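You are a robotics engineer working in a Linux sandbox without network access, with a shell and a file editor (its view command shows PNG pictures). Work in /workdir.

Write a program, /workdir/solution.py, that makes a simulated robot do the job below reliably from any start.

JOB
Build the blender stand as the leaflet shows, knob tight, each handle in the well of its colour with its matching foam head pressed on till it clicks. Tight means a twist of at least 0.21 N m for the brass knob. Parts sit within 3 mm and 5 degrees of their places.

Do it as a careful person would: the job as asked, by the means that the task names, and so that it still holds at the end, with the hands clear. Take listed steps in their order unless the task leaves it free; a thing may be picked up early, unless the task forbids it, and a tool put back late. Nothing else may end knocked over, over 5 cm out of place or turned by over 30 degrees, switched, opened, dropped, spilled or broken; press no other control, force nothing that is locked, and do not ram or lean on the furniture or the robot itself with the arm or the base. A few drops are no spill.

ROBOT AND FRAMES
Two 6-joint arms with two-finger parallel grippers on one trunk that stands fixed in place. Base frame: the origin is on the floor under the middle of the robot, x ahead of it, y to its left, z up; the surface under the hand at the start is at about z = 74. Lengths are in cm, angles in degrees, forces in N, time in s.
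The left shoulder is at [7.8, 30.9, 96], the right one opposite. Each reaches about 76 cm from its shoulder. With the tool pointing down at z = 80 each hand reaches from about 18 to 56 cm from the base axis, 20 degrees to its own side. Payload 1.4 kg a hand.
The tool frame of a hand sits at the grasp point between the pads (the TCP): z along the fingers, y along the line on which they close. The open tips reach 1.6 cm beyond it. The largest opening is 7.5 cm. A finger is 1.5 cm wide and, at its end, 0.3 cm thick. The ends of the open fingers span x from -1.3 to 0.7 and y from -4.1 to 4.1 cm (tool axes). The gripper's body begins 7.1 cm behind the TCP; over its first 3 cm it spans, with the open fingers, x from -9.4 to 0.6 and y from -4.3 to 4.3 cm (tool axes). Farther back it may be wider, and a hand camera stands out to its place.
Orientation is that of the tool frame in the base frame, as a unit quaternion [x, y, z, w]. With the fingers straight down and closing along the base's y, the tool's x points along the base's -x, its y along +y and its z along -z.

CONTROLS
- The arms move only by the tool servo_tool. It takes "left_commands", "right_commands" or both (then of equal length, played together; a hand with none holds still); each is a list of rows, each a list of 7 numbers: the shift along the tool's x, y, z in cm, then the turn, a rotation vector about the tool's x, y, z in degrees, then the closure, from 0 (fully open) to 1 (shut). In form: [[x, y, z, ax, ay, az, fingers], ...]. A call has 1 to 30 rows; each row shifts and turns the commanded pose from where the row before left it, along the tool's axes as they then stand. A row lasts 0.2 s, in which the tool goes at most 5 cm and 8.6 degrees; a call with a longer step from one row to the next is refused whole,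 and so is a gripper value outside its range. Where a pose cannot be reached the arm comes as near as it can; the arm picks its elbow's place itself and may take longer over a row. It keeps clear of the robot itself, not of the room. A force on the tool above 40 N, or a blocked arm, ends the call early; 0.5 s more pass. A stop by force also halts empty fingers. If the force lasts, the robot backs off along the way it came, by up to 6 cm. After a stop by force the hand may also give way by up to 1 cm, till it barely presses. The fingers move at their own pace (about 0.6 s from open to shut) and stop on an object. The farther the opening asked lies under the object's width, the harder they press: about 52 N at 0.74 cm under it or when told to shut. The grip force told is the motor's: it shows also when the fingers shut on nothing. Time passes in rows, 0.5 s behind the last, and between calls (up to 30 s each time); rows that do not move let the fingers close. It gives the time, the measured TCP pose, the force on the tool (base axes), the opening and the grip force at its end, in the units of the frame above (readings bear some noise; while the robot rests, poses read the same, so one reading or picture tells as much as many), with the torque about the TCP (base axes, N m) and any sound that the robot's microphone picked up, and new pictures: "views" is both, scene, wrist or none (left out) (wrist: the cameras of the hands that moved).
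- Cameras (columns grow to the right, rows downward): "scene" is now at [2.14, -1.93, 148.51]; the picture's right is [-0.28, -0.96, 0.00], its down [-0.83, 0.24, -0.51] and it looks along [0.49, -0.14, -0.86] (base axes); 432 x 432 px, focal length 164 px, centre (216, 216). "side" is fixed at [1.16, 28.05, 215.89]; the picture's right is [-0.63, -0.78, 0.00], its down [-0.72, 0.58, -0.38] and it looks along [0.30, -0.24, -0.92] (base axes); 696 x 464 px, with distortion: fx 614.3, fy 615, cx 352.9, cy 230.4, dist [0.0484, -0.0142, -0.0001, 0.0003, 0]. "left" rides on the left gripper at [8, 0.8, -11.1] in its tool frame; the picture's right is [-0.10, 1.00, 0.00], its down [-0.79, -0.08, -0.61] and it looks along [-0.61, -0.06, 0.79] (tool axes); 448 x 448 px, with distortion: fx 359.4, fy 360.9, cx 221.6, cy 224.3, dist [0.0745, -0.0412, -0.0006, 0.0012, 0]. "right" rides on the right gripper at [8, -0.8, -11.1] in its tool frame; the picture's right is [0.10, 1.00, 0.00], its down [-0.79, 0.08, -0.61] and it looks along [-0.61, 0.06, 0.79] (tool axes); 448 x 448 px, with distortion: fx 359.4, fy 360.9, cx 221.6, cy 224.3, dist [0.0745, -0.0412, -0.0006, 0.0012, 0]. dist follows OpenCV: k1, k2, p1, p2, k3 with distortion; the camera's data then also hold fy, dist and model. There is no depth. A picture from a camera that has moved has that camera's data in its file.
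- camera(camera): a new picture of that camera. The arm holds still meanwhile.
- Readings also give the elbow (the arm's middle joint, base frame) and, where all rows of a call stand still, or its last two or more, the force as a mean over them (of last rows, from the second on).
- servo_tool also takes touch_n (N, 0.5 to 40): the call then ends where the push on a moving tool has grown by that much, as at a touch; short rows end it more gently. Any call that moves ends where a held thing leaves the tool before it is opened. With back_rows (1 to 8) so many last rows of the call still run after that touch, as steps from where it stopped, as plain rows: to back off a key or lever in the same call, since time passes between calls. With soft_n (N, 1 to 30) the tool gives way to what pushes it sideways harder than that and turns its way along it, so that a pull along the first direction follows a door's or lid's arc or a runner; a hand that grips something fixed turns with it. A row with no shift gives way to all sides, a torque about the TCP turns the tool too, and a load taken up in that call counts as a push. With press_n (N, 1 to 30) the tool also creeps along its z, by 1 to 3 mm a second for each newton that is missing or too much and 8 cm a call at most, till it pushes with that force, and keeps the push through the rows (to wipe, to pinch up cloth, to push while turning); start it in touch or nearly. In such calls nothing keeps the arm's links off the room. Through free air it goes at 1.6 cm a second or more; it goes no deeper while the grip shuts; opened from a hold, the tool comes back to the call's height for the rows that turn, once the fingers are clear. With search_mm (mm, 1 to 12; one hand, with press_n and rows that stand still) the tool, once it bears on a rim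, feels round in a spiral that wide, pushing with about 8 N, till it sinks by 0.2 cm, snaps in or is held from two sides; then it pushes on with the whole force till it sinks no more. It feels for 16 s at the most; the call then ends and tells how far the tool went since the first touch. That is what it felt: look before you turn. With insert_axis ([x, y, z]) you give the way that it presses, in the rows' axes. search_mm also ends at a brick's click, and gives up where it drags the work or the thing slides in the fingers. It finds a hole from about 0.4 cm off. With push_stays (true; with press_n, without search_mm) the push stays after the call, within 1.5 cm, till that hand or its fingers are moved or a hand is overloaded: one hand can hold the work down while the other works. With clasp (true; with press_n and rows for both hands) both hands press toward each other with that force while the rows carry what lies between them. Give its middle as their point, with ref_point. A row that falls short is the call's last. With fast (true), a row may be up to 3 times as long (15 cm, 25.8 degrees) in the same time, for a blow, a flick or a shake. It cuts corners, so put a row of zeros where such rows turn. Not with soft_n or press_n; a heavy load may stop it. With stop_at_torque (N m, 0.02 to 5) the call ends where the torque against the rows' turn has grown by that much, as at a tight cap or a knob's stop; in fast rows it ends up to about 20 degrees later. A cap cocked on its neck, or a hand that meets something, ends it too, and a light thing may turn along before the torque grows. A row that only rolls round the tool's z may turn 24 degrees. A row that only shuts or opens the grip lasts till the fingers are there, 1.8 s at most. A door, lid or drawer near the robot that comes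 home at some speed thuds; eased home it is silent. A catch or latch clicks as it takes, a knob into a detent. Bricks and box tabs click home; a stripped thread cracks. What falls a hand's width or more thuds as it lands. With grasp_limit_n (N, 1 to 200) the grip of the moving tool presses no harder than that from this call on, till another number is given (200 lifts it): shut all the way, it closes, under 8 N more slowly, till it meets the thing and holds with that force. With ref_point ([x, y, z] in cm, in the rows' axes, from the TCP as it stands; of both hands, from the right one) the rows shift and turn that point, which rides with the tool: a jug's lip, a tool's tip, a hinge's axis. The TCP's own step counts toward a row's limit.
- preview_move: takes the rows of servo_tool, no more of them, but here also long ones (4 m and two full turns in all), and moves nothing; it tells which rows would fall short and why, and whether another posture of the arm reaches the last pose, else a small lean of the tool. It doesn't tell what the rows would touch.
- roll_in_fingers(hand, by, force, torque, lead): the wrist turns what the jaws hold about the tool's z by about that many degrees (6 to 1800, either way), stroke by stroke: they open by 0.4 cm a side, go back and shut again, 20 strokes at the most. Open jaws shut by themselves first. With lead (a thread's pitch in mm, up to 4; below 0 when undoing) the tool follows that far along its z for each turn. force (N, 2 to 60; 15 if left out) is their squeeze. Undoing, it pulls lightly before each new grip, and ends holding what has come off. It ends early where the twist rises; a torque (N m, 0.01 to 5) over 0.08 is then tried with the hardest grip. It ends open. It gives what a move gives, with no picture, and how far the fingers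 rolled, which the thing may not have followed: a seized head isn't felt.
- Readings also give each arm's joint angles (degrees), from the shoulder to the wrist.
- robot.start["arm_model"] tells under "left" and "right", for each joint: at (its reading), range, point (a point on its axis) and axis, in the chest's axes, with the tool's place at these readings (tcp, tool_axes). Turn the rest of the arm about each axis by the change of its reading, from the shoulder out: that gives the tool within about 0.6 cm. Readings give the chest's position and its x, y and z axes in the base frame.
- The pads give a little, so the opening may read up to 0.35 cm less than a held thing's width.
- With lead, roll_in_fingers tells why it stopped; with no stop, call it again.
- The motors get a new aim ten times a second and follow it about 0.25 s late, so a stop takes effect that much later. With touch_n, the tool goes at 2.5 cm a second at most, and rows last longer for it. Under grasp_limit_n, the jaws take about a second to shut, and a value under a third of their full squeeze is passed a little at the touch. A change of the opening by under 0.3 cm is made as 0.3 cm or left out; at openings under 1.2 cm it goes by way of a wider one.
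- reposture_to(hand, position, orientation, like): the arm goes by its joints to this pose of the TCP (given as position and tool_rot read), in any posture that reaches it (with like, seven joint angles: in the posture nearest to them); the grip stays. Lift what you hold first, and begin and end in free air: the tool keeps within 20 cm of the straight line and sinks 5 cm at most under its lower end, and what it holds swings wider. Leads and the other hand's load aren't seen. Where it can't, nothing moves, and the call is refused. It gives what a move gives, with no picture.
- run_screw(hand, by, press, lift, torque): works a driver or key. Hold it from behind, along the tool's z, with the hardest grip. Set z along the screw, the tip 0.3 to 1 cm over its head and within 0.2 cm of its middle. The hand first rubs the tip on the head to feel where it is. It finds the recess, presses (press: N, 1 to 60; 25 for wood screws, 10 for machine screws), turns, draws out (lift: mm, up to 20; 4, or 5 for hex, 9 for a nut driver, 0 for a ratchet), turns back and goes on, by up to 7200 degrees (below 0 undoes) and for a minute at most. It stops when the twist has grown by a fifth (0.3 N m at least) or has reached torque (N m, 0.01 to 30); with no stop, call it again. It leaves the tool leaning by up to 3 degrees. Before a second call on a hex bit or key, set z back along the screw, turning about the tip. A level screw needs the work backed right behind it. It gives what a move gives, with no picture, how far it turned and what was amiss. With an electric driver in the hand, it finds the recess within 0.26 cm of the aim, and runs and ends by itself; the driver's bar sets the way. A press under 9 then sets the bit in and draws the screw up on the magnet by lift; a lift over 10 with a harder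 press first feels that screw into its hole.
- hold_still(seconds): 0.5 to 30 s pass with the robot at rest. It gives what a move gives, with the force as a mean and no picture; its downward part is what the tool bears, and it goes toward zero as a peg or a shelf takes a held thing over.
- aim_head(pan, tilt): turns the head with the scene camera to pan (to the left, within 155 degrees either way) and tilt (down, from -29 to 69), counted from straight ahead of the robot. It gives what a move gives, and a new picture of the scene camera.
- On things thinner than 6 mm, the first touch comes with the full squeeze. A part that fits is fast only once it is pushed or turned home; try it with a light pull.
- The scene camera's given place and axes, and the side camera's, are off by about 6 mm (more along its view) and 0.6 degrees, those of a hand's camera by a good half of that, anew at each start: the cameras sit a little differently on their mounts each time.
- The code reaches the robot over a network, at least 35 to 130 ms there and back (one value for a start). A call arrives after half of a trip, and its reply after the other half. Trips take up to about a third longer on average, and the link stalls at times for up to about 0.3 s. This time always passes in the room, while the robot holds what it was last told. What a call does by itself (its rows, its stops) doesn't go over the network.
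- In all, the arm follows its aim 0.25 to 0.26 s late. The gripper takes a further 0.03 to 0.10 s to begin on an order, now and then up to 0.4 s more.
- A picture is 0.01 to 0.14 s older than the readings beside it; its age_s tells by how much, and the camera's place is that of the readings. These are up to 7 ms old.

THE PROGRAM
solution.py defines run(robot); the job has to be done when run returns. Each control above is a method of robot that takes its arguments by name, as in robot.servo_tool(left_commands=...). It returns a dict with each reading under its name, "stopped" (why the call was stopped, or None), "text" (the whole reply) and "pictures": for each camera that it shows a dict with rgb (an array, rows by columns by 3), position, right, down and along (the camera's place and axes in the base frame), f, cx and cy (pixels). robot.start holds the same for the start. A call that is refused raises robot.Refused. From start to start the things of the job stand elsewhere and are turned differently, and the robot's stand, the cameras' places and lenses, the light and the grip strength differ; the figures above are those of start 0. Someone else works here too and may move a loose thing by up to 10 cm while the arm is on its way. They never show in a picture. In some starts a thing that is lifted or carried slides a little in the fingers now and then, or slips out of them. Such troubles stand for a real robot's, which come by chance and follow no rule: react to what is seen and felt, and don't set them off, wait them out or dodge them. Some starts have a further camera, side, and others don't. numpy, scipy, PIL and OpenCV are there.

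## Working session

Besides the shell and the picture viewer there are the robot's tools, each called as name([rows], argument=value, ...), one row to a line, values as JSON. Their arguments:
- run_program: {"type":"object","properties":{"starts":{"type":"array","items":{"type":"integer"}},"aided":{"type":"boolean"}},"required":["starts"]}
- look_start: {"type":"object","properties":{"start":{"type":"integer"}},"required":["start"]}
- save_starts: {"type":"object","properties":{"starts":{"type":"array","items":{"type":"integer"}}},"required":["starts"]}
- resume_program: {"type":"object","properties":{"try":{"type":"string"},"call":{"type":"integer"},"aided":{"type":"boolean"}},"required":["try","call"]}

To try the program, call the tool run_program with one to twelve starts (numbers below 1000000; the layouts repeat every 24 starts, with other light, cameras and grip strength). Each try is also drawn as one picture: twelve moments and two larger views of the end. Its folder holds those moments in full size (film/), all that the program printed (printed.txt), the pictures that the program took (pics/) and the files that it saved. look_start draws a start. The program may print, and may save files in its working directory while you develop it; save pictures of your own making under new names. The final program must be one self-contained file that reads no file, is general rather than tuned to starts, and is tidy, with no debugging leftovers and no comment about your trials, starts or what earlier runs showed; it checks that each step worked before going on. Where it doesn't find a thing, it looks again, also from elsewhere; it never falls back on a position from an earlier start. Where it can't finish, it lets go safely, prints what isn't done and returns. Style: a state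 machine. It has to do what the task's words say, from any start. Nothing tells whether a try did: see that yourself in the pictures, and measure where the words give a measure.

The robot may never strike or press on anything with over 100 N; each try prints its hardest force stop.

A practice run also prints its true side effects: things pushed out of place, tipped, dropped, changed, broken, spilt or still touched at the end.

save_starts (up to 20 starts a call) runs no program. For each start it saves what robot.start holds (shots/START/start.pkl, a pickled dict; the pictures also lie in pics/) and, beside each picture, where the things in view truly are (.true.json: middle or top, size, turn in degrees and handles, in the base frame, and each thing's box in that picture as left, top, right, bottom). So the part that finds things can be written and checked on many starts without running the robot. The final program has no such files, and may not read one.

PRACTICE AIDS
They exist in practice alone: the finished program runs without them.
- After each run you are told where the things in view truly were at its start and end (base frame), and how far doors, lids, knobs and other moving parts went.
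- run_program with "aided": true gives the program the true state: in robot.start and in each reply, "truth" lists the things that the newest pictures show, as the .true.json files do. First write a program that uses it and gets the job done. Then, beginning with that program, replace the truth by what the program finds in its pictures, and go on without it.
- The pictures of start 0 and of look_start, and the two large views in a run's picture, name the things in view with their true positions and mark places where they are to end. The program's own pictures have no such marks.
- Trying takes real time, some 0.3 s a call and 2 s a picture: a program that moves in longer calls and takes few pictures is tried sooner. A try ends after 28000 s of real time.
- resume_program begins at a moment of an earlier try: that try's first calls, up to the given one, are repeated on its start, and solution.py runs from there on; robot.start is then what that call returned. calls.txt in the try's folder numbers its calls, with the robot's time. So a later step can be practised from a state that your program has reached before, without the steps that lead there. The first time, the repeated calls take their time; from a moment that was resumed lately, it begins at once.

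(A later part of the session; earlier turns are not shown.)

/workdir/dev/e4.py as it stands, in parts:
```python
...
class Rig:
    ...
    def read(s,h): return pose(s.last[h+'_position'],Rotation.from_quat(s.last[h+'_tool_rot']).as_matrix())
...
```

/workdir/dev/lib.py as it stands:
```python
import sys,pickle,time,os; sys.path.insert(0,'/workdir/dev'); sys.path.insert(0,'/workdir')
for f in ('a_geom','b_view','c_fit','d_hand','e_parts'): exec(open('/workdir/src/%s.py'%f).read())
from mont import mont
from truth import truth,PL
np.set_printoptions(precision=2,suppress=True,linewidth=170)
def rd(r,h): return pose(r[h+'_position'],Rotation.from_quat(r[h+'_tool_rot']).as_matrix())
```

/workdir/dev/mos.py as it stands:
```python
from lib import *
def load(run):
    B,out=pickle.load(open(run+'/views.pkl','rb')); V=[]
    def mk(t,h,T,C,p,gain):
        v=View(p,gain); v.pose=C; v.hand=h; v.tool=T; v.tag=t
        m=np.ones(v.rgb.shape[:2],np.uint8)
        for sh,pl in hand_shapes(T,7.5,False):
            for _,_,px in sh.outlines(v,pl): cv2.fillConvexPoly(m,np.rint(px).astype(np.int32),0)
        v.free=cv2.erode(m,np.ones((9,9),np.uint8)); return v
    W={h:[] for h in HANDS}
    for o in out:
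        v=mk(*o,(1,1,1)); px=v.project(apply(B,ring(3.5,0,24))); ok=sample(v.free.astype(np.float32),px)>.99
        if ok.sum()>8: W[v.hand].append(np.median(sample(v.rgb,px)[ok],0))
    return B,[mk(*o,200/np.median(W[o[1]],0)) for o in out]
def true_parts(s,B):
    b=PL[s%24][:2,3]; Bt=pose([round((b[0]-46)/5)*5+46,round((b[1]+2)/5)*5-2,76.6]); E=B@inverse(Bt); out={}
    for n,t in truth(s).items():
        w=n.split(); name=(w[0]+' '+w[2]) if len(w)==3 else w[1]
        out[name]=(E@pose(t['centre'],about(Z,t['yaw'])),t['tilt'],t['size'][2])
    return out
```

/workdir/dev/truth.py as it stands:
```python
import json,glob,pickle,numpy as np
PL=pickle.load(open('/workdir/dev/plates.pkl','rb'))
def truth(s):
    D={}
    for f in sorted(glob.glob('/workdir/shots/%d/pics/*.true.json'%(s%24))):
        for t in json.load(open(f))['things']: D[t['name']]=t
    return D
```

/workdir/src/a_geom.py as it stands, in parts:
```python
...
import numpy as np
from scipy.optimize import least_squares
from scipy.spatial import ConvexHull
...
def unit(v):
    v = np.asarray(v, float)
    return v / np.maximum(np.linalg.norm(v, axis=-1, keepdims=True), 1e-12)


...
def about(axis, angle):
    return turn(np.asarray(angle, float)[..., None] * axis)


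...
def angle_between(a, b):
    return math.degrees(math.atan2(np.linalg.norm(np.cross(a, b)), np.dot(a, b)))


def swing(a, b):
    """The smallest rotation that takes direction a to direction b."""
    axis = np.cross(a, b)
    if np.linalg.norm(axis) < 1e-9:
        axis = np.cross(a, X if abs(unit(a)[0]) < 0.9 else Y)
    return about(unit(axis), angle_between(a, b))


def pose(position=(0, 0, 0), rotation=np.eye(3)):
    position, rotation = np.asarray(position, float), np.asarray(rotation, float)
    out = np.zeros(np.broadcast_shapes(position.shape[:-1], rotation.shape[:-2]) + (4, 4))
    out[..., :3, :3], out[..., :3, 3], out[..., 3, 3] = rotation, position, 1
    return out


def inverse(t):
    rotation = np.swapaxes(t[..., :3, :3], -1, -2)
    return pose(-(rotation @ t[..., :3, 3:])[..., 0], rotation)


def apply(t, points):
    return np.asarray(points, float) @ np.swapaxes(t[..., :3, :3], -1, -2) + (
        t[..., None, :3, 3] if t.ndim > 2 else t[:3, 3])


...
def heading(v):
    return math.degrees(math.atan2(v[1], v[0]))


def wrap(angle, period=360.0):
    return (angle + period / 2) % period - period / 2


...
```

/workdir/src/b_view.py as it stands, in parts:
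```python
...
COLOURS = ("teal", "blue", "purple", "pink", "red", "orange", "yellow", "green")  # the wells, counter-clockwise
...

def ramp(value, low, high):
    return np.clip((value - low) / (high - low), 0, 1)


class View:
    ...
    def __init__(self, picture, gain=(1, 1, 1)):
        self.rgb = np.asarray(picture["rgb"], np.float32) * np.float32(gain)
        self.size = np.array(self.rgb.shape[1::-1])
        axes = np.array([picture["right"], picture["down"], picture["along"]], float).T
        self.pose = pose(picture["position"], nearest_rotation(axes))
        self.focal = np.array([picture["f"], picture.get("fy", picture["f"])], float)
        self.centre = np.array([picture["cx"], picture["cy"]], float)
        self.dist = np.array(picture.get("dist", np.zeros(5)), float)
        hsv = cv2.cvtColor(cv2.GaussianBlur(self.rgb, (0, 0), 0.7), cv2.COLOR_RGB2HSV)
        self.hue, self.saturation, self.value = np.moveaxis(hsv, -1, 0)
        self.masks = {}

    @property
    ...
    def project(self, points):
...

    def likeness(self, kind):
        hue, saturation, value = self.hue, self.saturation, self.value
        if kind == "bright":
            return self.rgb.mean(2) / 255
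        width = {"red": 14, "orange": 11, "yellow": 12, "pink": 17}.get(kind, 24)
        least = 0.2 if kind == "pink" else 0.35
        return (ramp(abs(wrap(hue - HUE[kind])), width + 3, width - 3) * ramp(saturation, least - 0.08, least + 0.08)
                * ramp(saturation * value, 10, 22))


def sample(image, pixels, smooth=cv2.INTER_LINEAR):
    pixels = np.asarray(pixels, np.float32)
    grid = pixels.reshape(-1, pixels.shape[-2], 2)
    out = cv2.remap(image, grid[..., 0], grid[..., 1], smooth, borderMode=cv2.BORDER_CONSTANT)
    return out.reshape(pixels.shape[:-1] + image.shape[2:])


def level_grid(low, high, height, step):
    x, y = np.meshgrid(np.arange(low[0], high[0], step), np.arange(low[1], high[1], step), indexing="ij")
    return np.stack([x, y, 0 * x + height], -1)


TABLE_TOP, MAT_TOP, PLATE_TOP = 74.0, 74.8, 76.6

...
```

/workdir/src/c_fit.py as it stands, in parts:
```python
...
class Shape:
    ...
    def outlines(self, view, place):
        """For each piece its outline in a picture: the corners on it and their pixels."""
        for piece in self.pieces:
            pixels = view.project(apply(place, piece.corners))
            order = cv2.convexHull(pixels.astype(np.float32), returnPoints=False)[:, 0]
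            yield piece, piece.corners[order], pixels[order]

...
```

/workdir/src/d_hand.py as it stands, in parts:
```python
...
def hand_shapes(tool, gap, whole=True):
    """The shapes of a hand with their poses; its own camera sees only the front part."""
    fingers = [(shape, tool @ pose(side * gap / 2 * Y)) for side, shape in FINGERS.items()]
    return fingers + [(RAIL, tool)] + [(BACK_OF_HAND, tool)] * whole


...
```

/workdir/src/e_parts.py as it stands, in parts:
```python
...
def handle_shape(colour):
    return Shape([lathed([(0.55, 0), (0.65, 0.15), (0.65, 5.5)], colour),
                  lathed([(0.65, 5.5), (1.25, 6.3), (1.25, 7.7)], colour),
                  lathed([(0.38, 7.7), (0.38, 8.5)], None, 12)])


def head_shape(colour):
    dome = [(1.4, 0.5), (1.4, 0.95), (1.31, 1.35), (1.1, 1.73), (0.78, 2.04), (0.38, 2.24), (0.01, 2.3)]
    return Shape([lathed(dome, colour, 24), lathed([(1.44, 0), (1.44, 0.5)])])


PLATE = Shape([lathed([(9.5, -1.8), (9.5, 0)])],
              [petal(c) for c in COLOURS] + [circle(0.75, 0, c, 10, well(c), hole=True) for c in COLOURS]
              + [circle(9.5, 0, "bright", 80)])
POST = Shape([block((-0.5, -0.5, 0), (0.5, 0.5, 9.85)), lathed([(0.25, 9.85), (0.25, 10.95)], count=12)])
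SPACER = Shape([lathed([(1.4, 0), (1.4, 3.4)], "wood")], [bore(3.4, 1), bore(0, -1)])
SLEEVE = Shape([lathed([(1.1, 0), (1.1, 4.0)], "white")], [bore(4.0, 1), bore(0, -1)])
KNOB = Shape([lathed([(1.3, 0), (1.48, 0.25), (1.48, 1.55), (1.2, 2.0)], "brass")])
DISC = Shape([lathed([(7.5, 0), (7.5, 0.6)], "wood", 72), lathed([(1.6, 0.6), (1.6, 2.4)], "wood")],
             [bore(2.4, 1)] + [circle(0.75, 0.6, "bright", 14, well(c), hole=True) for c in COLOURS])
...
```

```bash
cd /workdir; python3 - <<'E'
s=open('src/b_view.py').read()
old=s[s.index('    def likeness(self, kind):'):s.index('def sample(')]
new='''    def likeness(self, kind):
        hue, saturation, value = self.hue, self.saturation, self.value
        if kind == "bright":
            return self.rgb.mean(2) / 255
        if kind == "white":
            return ramp(saturation, 0.2, 0.12)
        if kind == "odd white":
            usual = cv2.medianBlur(np.clip(value, 1, 255).astype(np.uint8), 41)
            odd = ramp(abs(np.log(np.maximum(value, 1) / usual)), 0.03, 0.25) * self.mask("white")
            return cv2.GaussianBlur(odd, (0, 0), 2)
        middle, width, least, most = MATERIALS[kind]
        return (ramp(abs(wrap(hue - middle)), width + 3, width - 3) * ramp(saturation, least - 0.06, least + 0.06)
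                * ramp(saturation, most + 0.06, most - 0.06) * ramp(saturation * value, 7, 17))

    def cover(self, shapes):
        """Notes which pixels are hidden by shapes in front of the camera."""
        for shape, place in shapes:
            for _, _, pixels in shape.outlines(self, place):
                cv2.fillConvexPoly(self.free, np.rint(pixels).astype(np.int32), 0)
        self.free = cv2.erode(self.free, np.ones((9, 9), np.uint8))


'''
s=s.replace(old,new)
s=s.replace(s[s.index('HUE = {'):s.index('\n\n\ndef ramp')],'''MATERIALS = {  # hue, its spread, least and most saturation
    "teal": (181, 22, 0.35, 2), "blue": (224, 18, 0.35, 2), "purple": (271, 22, 0.3, 2), "pink": (333, 17, 0.2, 2),
    "red": (361, 11, 0.35, 2), "orange": (23, 10, 0.55, 2), "yellow": (49, 10, 0.5, 2), "green": (118, 26, 0.3, 2),
    "wood": (34, 11, 0.16, 0.56), "brass": (40, 8, 0.47, 2)}''')
s=s.replace("        self.masks = {}\n","        self.masks, self.free = {}, np.ones(self.rgb.shape[:2], np.float32)\n")
s=s.replace('''    grid = pixels.reshape(-1, pixels.shape[-2], 2)
''','''    grid = pixels.reshape(-1, pixels.shape[-2], 2)
''')
open('src/b_view.py','w').write(s)
E
cat >> src/e_parts.py <<'E'


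class Part:
    """A loose part, round about its z axis.

    Its profile runs from the middle of its foot to that of its top: radius, height, and whether the stretch up to
    there is of its material. Grips are the heights at which it may be taken, and lean is how far from upright it
    may be set down.
    """

    def __init__(self, name, material, shape, profile, grips, lean, square=False):
        self.name, self.material, self.shape, self.grips, self.lean, self.square = name, material, shape, grips, lean, square
        self.profile = np.array(profile, float)
        self.radius, self.height = self.profile[:, :2].max(0)
        self.pose, self.seated = None, False
        stations = []
        for low, high in zip(self.profile, self.profile[1:]):
            side = (high - low)[:2]
            count = math.ceil(np.linalg.norm(side) / max(1.3, self.radius / 2))
            for share in (np.arange(count) + 0.5) / count:
                r, z = low[:2] + side * share
                stations.append((r, z, *unit([side[1], -side[0]]), r * np.linalg.norm(side) / count, high[2]))
        self.stations = np.array(stations)

    @property
    def middle(self):
        return apply(self.pose, self.height / 2 * Z)

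    def width(self, height):
        return 2 * np.interp(height, self.profile[1:-1, 1], self.profile[1:-1, 0])

    def depth(self, axes):
        """How far its lowest point lies under the middle of its foot when its axis points that way."""
        rise = np.asarray(axes)[..., 2:]
        return (self.profile[:, 0] * np.sqrt(np.maximum(1 - rise ** 2, 0)) - self.profile[:, 1] * rise).max(-1)


def tube(radius, height):
    return [(0, 0, 1), (radius, 0, 1), (radius, height, 1), (0, height, 1)]


def all_parts():
    disc = [(0, 0, 1), (7.5, 0, 1), (7.5, 0.6, 1), (1.6, 0.601, 1), (1.6, 2.4, 1), (0, 2.4, 1)]
    handle = [(0, 0, 1), (0.65, 0, 1), (0.65, 5.5, 1), (1.25, 6.3, 1), (1.25, 7.7, 1), (0.4, 7.7, 1), (0, 8.5, 0)]
    head = [(0, 0, 0), (1.44, 0, 0), (1.42, 0.5, 0), (1.38, 1.1, 1), (1.1, 1.73, 1), (0.55, 2.18, 1), (0, 2.3, 1)]
    parts = [Part("spacer", "wood", SPACER, tube(1.4, 3.4), [2.1], 15, True),
             Part("disc", "wood", DISC, disc, [1.7], 4, True),
             Part("sleeve", "white", SLEEVE, tube(1.1, 4.0), [2.6], 12, True),
             Part("knob", "brass", KNOB, tube(1.45, 1.9), [1.1], 25)]
    parts += [Part(f"{c} handle", c, handle_shape(c), handle, [6.6, 3.5], 0) for c in COLOURS]
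    parts += [Part(f"{c} head", c, head_shape(c), head, [1.1], 25) for c in COLOURS]
    return {part.name: part for part in parts}
E
cat > src/f_bench.py <<'E'


# ---------------------------------------------------------------------------------------------- the bench

MAP_LOW, MAP_HIGH, MAP_STEP = np.array([-30.0, -56.0]), np.array([30.0, 56.0]), 0.4
RACK_TOP, CLOTH_TOP = 77.0, 79.0


def layers(views, points, kind):
    """A mask at some points as each picture has it, and whether that picture shows them."""
    pixels = [view.project(points) for view in views]
    return (np.array([sample(view.mask(kind), p) for view, p in zip(views, pixels)]),
            np.array([sample(view.free, p) > 0.99 for view, p in zip(views, pixels)]))


def agreed(views, points, kind):
    values, shown = layers(views, points, kind)
    return (values * shown).sum(0) / (shown.sum(0) + 0.2)


class Bench:
    """What stands on the table. Its maps lie in the plate's frame."""

    def __init__(self, plate):
        self.plate, self.parts = plate, all_parts()
        self.mat, self.leaflet, self.clutter = None, None, []

    def level(self, height):
        return apply(self.plate, level_grid(MAP_LOW, MAP_HIGH, height - self.plate[2, 3], MAP_STEP))

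    def local(self, points):
        return apply(inverse(self.plate), points)

    def within_mat(self, points):
        """How far inside the mat's edge points lie."""
        p = self.local(points)[..., :2]
        return np.minimum(p - self.mat[0], self.mat[1] - p).min(-1)

    def floor(self, points, reach=0.0):
        return np.where(self.within_mat(points) > -reach, MAT_TOP, TABLE_TOP)

    def find_mat(self, views):
        light = ramp(agreed(views, self.level(MAT_TOP), "bright"), 0.3, 0.55)
        middle = np.rint(-MAP_LOW / MAP_STEP).astype(int)
        self.mat = np.zeros((2, 2))
        for axis, band in enumerate((light[:, middle[1] - 65:middle[1] + 65].T, light[middle[0] - 40:middle[0] + 25])):
            rise = np.convolve(np.median(band, 0), [1, 1, 0, -1, -1], "same")[3:-3]
            places = MAP_LOW[axis] + MAP_STEP * (np.arange(len(rise)) + 3)
            self.mat[:, axis] = places[(rise * (places < -10.5)).argmin()], places[(rise * (places > 10.5)).argmax()]

    def find_leaflet(self, views):
        """The leaning sheet behind the mat is the plane on which the pictures agree about its drawings."""
        across, up = np.meshgrid(np.arange(-36, 36, 0.4), np.arange(1, 17, 0.4))
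        sheet = np.stack([0 * up, across, up], -1)

        def place(x):
            return self.plate @ pose([x[0], 0, TABLE_TOP - self.plate[2, 3]], about(Z, x[2]) @ about(Y, x[1]))

        def discord(x):
            values, shown = layers(views, apply(place(x), sheet[:, 50:-50]), "drawing")
            mean = (values * shown).sum(0) / np.maximum(shown.sum(0), 1)
            return ((values - mean) ** 2 * shown).sum() / max((values ** 2 * shown).sum(), 1e-6)

        x = min(([self.mat[1, 0] + gap, 28, yaw] for gap in range(1, 12) for yaw in (-8, 0, 8)), key=discord)
        x = minimize(discord, x, method="Nelder-Mead",
                     options={"initial_simplex": x + np.r_[np.zeros((1, 3)), np.diag([0.6, 3, 3])], "xatol": 0.1}).x
        drawn = (agreed(views, apply(place(x), sheet), "drawing") > 0.4).sum(0)
        spread = np.cumsum(drawn) / max(drawn.sum(), 1)
        ends = across[0, np.searchsorted(spread, [0.03, 0.97]).clip(0, len(spread) - 1)]
        self.leaflet = place(x) @ pose(ends.mean() * Y)

    def find_clutter(self, views):
        """The racks and the cloth: wide patches of wood or colour that belong to no part."""
        self.clutter = []
        for top, level, kind, size in ((RACK_TOP, RACK_TOP - 0.3, "wood", 3), (CLOTH_TOP, 76.5, "drawing", 11)):
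            points = self.level(level)
            taken = (agreed(views, points, kind) > 0.6) & (np.linalg.norm(self.local(points)[..., :2], axis=-1) > 10.5)
            taken &= (self.within_mat(points) > 0) == (kind == "wood")
            taken &= (self.local(points)[..., 0] > self.mat[0, 0]) & (self.to_leaflet(points) > 1)
            for x, y, radius, _ in self.columns():
                taken &= np.hypot(points[..., 0] - x, points[..., 1] - y) > radius + 0.8
            taken = cv2.morphologyEx(taken.astype(np.uint8), cv2.MORPH_OPEN, np.ones((size, size), np.uint8))
            taken = cv2.morphologyEx(taken, cv2.MORPH_CLOSE, np.ones((7, 7), np.uint8))
            self.clutter.append((top, cv2.distanceTransform(1 - taken, cv2.DIST_L2, 5) * MAP_STEP - 0.4))

    def to_leaflet(self, points):
        p = apply(inverse(self.leaflet), points)
        outside = np.stack([-p[..., 0], abs(p[..., 1]) - 22, p[..., 2] - 31], -1)
        return np.linalg.norm(np.maximum(outside, 0), axis=-1) + np.minimum(outside.max(-1), 0)

    def columns(self, skip=()):
        """Upright columns (x, y, radius, top) that cover the stand and the parts."""
        x, y, z = self.plate[:3, 3]
        out = [(x, y, 9.5, z)] + [(x, y, 0.7, z + 9.9), (x, y, 0.3, z + 11)] * ("post" not in skip)
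        for part in self.parts.values():
            if part.pose is None or part.name in skip:
                continue
            slope = math.sqrt(max(1 - part.pose[2, 2] ** 2, 0))
            if part.name == "disc":
                rings = [(7.5, 0.6), (1.6, 2.4)]
            elif slope * part.height < 0.7:
                rings = [(part.radius, part.height if part.pose[2, 2] > 0 else 0)]
            else:
                rings = [(part.width(h) / 2, h) for h in np.linspace(0.4, part.height - 0.6, math.ceil(part.height))]
            for radius, height in rings:
                x, y, z = apply(part.pose, height * Z)
                out.append((x, y, radius, z + radius * slope))
        return np.array(out)

    def clearance(self, centres, radii, skip=()):
        """For each set of balls the least room they have from everything on the table, seen from above."""
        room = np.minimum(centres[..., 2] - self.floor(centres, 0.5) + 0.5, self.to_leaflet(centres))
        cells = np.clip((self.local(centres)[..., :2] - MAP_LOW) / MAP_STEP + 0.5, 0, (MAP_HIGH - MAP_LOW) / MAP_STEP - 1)
        things = [(field[cells[..., 0].astype(int), cells[..., 1].astype(int)], top) for top, field in self.clutter]
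        low, high = centres.reshape(-1, 3).min(0) - 7, centres.reshape(-1, 3).max(0) + 7
        things += [(np.hypot(centres[..., 0] - x, centres[..., 1] - y) - radius, top)
                   for x, y, radius, top in self.columns(skip)
                   if top > low[2] and low[0] - radius < x < high[0] + radius and low[1] - radius < y < high[1] + radius]
        for aside, top in things:
            above = centres[..., 2] - top
            room = np.minimum(room, np.hypot(np.maximum(aside, 0), np.maximum(above, 0))
                              + np.minimum(np.maximum(aside, above), 0))
        return (room - radii).min(-1)

    def hiders(self, skip=()):
        return [(POST, self.plate), (PLATE, self.plate)] + [
            (part.shape, part.pose) for part in self.parts.values() if part.pose is not None and part.name not in skip]
E
cat > src/g_find.py <<'E'


# ---------------------------------------------------------------------------------------------- finding the parts

def dot(a, b):
    return (a * b).sum(-1, keepdims=True)


def likeness_in(view, part, feet, axes):
    """How well a picture shows a part at each of many poses, and how much of it is in view there."""
    feet, axes = feet[:, None], axes[:, None]
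    sight = unit(feet + axes * part.height / 2 - view.eye)
    side = unit(np.cross(axes, sight) + 1e-6)
    front, up = np.cross(axes, side), np.cross(sight, side)
    angles = np.radians(np.arange(15, 360, 30))[:, None]
    outward = np.cos(angles) * side + np.sin(angles) * up
    radial = unit(outward - dot(outward, axes) * axes)
    corner = (dot(outward, axes) * part.profile[:, 1] + dot(outward, radial) * part.profile[:, 0]).argmax(-1)
    rim = feet + axes * part.profile[corner, 1:2] + radial * part.profile[corner, :1]
    walls = part.stations[(part.stations[:, 2] > 0.9) & (part.stations[:, 0] > part.radius / 3)]
    for sign in (1, -1):
        rim = np.concatenate([rim, feet + axes * walls[:, 1:2] + sign * side * walls[:, :1]], 1)
        outward = np.concatenate([outward, sign * side + 0 * walls[:, :1]], 1)
    gap = 0.15 if part.material == "white" else 0.25 + part.radius / 30
    outside = view.project(rim + gap * outward)
    shown = sample(view.free, outside)
    if part.material == "white":
        inside = view.project(rim - gap * outward)
        step = np.log((sample(view.value, inside) + 10) / (sample(view.value, outside) + 10))
        plain = sample(view.mask("white"), view.project(rim - 0.6 * outward))
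        edge = np.tanh(abs(step) / 0.15) * sample(view.mask("white"), inside) * plain
        return (edge * shown).sum(1) / (shown.sum(1) + 1), shown.mean(1)
    r, z, across, along, area, coloured = np.repeat(part.stations, 6, 0).T[..., None]
    angles = np.tile(angles[::2] + np.radians(15), (len(part.stations), 1))
    radial = np.cos(angles) * side + np.sin(angles) * front
    pixels = view.project(feet + axes * z + radial * r * 0.85)
    weight = (np.maximum(-dot(radial * across + axes * along, sight), 0) * area)[..., 0] * sample(view.free, pixels)
    mask = view.mask(part.material)
    body = (weight * (1 - abs(sample(mask, pixels) - coloured[:, 0]))).sum(1) / (weight.sum(1) + 1e-6)
    some = (weight * sample(mask, pixels)).sum(1) / (weight.sum(1) + 1e-6)
    spill = (sample(mask, outside) * shown).sum(1) / (shown.sum(1) + 1e-6)
    return body * ramp(some, 0, 0.15) * (1 - spill), shown.mean(1)


def likeness(views, part, feet, axes):
    """The same over several pictures; a near one counts more."""
    total, weights = 0, 1e-3
    for view in views:
        score, shown = likeness_in(view, part, feet, axes)
        weight = ramp(shown, 0.4, 1) * 30 / np.linalg.norm(feet - view.eye, axis=1)
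        total, weights = total + score * weight, weights + weight
    return total / (weights + 0.05)


def best_views(views, point, count):
    """The nearest pictures that show a point."""
    showing = [view for view in views if sample(view.free, view.project(point[None])) > 0.99]
    return sorted(showing, key=lambda view: np.linalg.norm(view.eye - point))[:count]


def seeds(bench, views, part, near=None):
    """Spots just above the table where the pictures agree on a part's material, the likeliest first."""
    points = bench.level(75.7)
    allowed = (bench.local(points)[..., 0] > bench.mat[0, 0] - 5) & (bench.to_leaflet(points) > -0.5)
    if near is not None:
        allowed &= np.linalg.norm(points[..., :2] - near[:2], axis=-1) < 14
    field = agreed(views, points, "odd white" if part.material == "white" else part.material)
    size = max(0.5, part.radius / 2) / MAP_STEP
    field = (cv2.GaussianBlur(field, (0, 0), size) - 0.8 * cv2.GaussianBlur(field, (0, 0), 3.5 * size)) * allowed
    field *= np.where(np.linalg.norm(bench.local(points)[..., :2], axis=-1) < 10, 0.3, 1)
    peaks = (field >= cv2.dilate(field, np.ones((7, 7)))) & (field > 0.04)
    return points[peaks][np.argsort(-field[peaks])[:14 if part.material in ("white", "wood") else 7]]


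def rest(bench, part, middles, axes, lift=0.0):
    """The feet of a part that rests on the mat or the table under given middles."""
    feet = middles - axes * part.height / 2
    feet[:, 2] = bench.floor(middles) + part.depth(axes) + lift
    return feet


def polish(bench, views, part, foot, axis, spread):
    """A random search near a pose: spread gives its steps along the table, upward, and of the axis."""
    rng = np.random.default_rng(0)
    middle = foot + axis * part.height / 2
    for scale in (1, 0.7, 0.45, 0.3):
        noise = rng.normal(size=(120, 6)) * np.array(spread)[[0, 0, 1, 2, 2, 2]] * scale
        noise[0] = 0
        middles, axes = middle + noise[:, :3], unit(axis + noise[:, 3:])
        feet = middles - axes * part.height / 2
        feet[:, 2] = np.maximum(feet[:, 2], bench.floor(middles, -1.5) + part.depth(axes) - 0.15)
        feet[:, 2] = np.minimum(feet[:, 2], bench.floor(middles, 1.5) + part.depth(axes) + 0.15)
        scores = likeness(views, part, feet, axes)
        best = scores.argmax()
        middle, axis = feet[best] + axes[best] * part.height / 2, axes[best]
    return scores[best], feet[best], axis


def search_at(bench, views, part, seed, slopes):
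    """The likeliest pose of a part through a spot, with its axis at one of some slopes from upright."""
    views = best_views(views, seed, 5)
    axes = np.vstack([about(Z, np.arange(0, 360, 20 if 0 < slope < 180 else 360)) @ about(Y, slope) @ Z
                      for slope in slopes])
    offsets = level_grid((-0.8, -0.8), (0.9, 0.9), 0, 0.4 if len(axes) < 5 else 0.8).reshape(-1, 3)
    slides = np.arange(-3, 3.1, 1.5) if part.height > 6 and len(axes) > 5 else np.zeros(1)
    a, o, s = np.indices((len(axes), len(offsets), len(slides))).reshape(3, -1)
    feet = rest(bench, part, seed + offsets[o] + axes[a] * slides[s, None], axes[a])
    scores = likeness(views, part, feet, axes[a]) + np.zeros(len(a))
    best = scores.argmax()
    if scores[best] < 0.25:
        return scores[best], feet[best], axes[a[best]]
    return polish(bench, views, part, feet[best], axes[a[best]], (0.3, 0.25, 0.15 * (len(axes) > 1)))


def search(bench, views, part, near=None):
    """The likeliest poses of a part in some pictures, as (score, pose), the best first."""
    spots = seeds(bench, views, part, near)
    found = [search_at(bench, views, part, seed, [0]) for seed in spots]
    if part.name != "disc" and max([f[0] for f in found] + [0]) < 0.7:
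        slopes = [45, 90] if part.square else [45, 90] if part.height > 6 else [45, 90, 135, 180]
        found += [(score - 0.04, foot, axis) for seed in spots for score, foot, axis in
                  [search_at(bench, views, part, seed, slopes)]]
    return [(score, pose(foot, swing(Z, axis))) for score, foot, axis in sorted(found, key=lambda f: -f[0])]
E
python3 - <<'E'
s=open('/workdir/src/b_view.py').read()
s=s.replace('''        if kind == "odd white":''','''        if kind == "drawing":
            return cv2.GaussianBlur(ramp(saturation * value, 12, 40), (0, 0), 1.5)
        if kind == "odd white":''')
open('/workdir/src/b_view.py','w').write(s)
s=open('/workdir/src/a_geom.py').read()
s=s.replace("import least_squares","import least_squares, minimize")
open('/workdir/src/a_geom.py','w').write(s)
s=open('/workdir/dev/mos.py').read()
a=s.index("        m=np.ones(v.rgb"); b=s.index("    W={h")
s=s[:a]+"        v.cover(hand_shapes(T,7.5,False)); return v\n"+s[b:]
open('/workdir/dev/mos.py','w').write(s)
E
sed -i "s/'e_parts')/'e_parts','f_bench','g_find')/" dev/lib.py
cat > dev/t2.py <<'E'
from mos import *
for s in map(int,sys.argv[1:]):
    B,V=load('runs/008_start%d'%s); b=Bench(B); t0=time.time()
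    b.find_mat(V); b.find_leaflet(V); lf=inverse(B)@b.leaflet
    print('==',s,b.mat.ravel(),lf[:2,3],'lean %.1f yaw %.1f'%(angle_between(lf[:3,2],Z),heading(lf[:3,0])),'%.1fs'%(time.time()-t0))
    T=true_parts(s,B); line=[]
    for n,p in b.parts.items():
        r=search(b,V,p)
        if not r: line.append(n+' NONE'); continue
        sc,p.pose=r[0]; other=[x[0] for x in r if np.linalg.norm(apply(x[1],p.height/2*Z)-p.middle)>3]+[0]
        e=np.linalg.norm(p.middle-T[n][0][:3,3]) if n in T else -1; tl=angle_between(p.pose[:3,2],Z)
        if e>.7 or sc<.7 or other[0]>sc-.15 or tl>5 or (n in T and T[n][1]>5): line.append('%s %.2f/%.2f e%.1f t%d(%s)'%(n,sc,other[0],e,tl,T[n][1] if n in T else '?'))
    print('; '.join(line),'%.1fs'%(time.time()-t0))
    b.find_clutter(V); pickle.dump(b.__dict__|{'parts':{n:p.pose for n,p in b.parts.items()}},open('runs/008_start%d/bench.pkl'%s,'wb'))
E
python3 dev/t2.py 0 1 2 3 4 8 > /tmp/a.txt 2>&1 & python3 dev/t2.py 10 11 12 14 16 17; wait; cat /tmp/a.txt
```

```text
== 10 [-21.6 -34.4  12.8  34. ] [17.82 -0.6 ] lean 29.7 yaw 1.2 0.6s
sleeve 0.65/0.44 e57.8 t51(0); blue handle 0.62/0.54 e0.9 t0(0); red handle 0.89/0.56 e0.8 t95(84); blue head 0.85/0.75 e-1.0 t0(?); red head 0.78/0.74 e0.1 t0(0) 7.5s
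== 11 [-21.6 -34.   12.8  34. ] [17.71  1.8 ] lean 31.1 yaw -0.9 0.5s
sleeve 0.60/0.58 e40.8 t90(0); green handle 0.63/0.46 e1.1 t0(0); purple head 0.85/0.78 e-1.0 t0(?); orange head 0.84/0.73 e0.2 t0(21); yellow head 0.78/0.77 e17.3 t0(173) 5.2s
== 12 [-21.6 -34.   12.8  34. ] [17.14  2.2 ] lean 29.8 yaw 0.1 0.5s
sleeve 0.63/0.58 e0.9 t63(0); pink handle 0.70/0.58 e0.4 t0(0); green handle 0.74/0.52 e0.3 t47(51); blue head 0.74/0.71 e-1.0 t0(?); purple head 0.77/0.63 e-1.0 t0(?); orange head 0.88/0.66 e0.4 t0(24); yellow head 0.90/0.80 e0.1 t0(0) 6.5s
== 14 [-21.6 -34.   12.8  34. ] [17.24 -1.2 ] lean 29.7 yaw -0.4 0.6s
spacer 0.68/0.65 e9.7 t52(0); sleeve 0.71/0.62 e0.4 t107(90); teal handle 0.50/0.48 e41.1 t93(0); blue handle 0.68/0.51 e0.5 t0(0); purple handle 0.59/0.57 e14.4 t88(0); red handle 0.56/0.54 e0.0 t0(0); orange handle 0.67/0.61 e0.1 t0(0); orange head 0.79/0.53 e0.2 t0(30); yellow head 0.90/0.76 e0.2 t0(0) 10.3s
== 16 [-21.6 -34.4  12.8  34. ] [16.99  7.4 ] lean 29.6 yaw 1.0 0.6s
spacer 0.72/0.65 e14.6 t52(0); sleeve 0.72/0.71 e3.4 t90(0); red handle 0.56/0.51 e3.3 t43(0); blue head 0.75/0.68 e-1.0 t0(?); purple head 0.90/0.81 e-1.0 t0(?) 7.1s
== 17 [-21.6 -34.   12.8  34.4] [16.12 -3.6 ] lean 30.3 yaw 1.0 0.5s
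spacer 0.74/0.65 e0.4 t0(0); disc 0.96/0.46 e0.4 t0(6); sleeve 0.63/0.61 e69.7 t35(51); teal head 0.82/0.74 e-1.0 t0(?); purple head 0.83/0.74 e-1.0 t0(?); red head 0.85/0.70 e0.5 t0(0); orange head 0.80/0.74 e0.7 t0(22) 4.9s
== 0 [-21.6 -34.   12.8  34. ] [17.46 -2.2 ] lean 31.1 yaw -0.7 0.5s
sleeve 0.58/0.55 e59.7 t43(90); yellow head 0.89/0.78 e0.3 t0(27); green head 0.75/0.64 e8.0 t0(0) 5.1s
== 1 [-21.6 -34.4  12.8  34. ] [17.74 -6.93] lean 30.4 yaw -8.0 0.5s
sleeve 0.58/0.57 e36.2 t64(0); red handle 0.70/0.59 e0.3 t0(0); orange handle 0.66/0.59 e0.2 t0(0); purple head 0.90/0.75 e-1.0 t0(?); pink head 0.84/0.69 e-1.0 t0(?); orange head 0.82/0.74 e0.3 t0(107) 6.8s
== 2 [-21.6 -34.4  12.8  34.4] [14.75 -2.8 ] lean 30.2 yaw -1.9 0.5s
spacer 0.81/0.70 e0.3 t0(0); sleeve 0.67/0.55 e1.2 t53(90); purple handle 0.69/0.50 e0.3 t0(0); orange handle 0.68/0.51 e0.4 t0(0); purple head 0.87/0.75 e-1.0 t0(?); orange head 0.77/0.63 e0.3 t0(22); yellow head 0.86/0.75 e0.2 t0(0); green head 0.81/0.75 e0.5 t0(28) 6.1s
== 3 [-21.6 -33.6  12.8  34. ] [17.03 -1.4 ] lean 30.3 yaw 1.4 0.5s
disc 0.97/0.49 e0.2 t0(6); pink handle 0.68/0.57 e0.2 t0(0); red handle 0.61/0.52 e2.2 t41(0); purple head 0.91/0.80 e-1.0 t0(?); yellow head 0.89/0.77 e0.1 t0(0) 5.7s
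== 4 [-21.6 -34.   12.8  34.4] [16.91 -0.2 ] lean 31.1 yaw -1.0 0.4s
teal handle 0.89/0.57 e0.9 t99(84); pink handle 0.60/0.46 e61.4 t0(0); red handle 0.57/0.51 e14.9 t67(0); yellow head 0.87/0.79 e0.2 t0(0) 6.2s
== 8 [-21.6 -34.4  12.8  34. ] [17.42  7.  ] lean 30.5 yaw 0.0 0.6s
orange handle 0.66/0.48 e0.2 t0(0); teal head 0.74/0.73 e-1.0 t120(?); purple head 0.79/0.76 e-1.0 t0(?); pink head 0.85/0.72 e-1.0 t0(?); red head 0.86/0.74 e0.0 t0(0); yellow head 0.94/0.80 e0.1 t0(0); green head 0.86/0.72 e0.2 t0(0) 6.1s
```

```bash
cd /workdir && wc -l src/*.py dev/*.py && ls runs | tail -30
```

```text
   168 src/a_geom.py
   118 src/b_view.py
   160 src/c_fit.py
    29 src/d_hand.py
   122 src/e_parts.py
   127 src/f_bench.py
   123 src/g_find.py
    54 dev/cal1.py
    46 dev/cal2.py
    17 dev/cal3.py
    37 dev/cal4.py
    34 dev/cal5.py
   476 dev/core.py
    31 dev/e1.py
    43 dev/e2.py
    50 dev/e3.py
    36 dev/e4.py
    37 dev/e5.py
    25 dev/e6.py
    26 dev/e7.py
    31 dev/kin0.py
     6 dev/lib.py
    44 dev/lib0.py
    33 dev/meas1.py
    27 dev/meas2.py
    17 dev/mos.py
    17 dev/t.py
    14 dev/t2.py
     7 dev/truth.py
    50 dev/vis0.py
  2005 total
003_start0
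004_start0
005_start0
006_start13
006_start22
006_start8
007_start0
008_start0
008_start1
008_start10
008_start11
008_start12
008_start14
008_start16
008_start17
008_start2
008_start3
008_start4
008_start8
```

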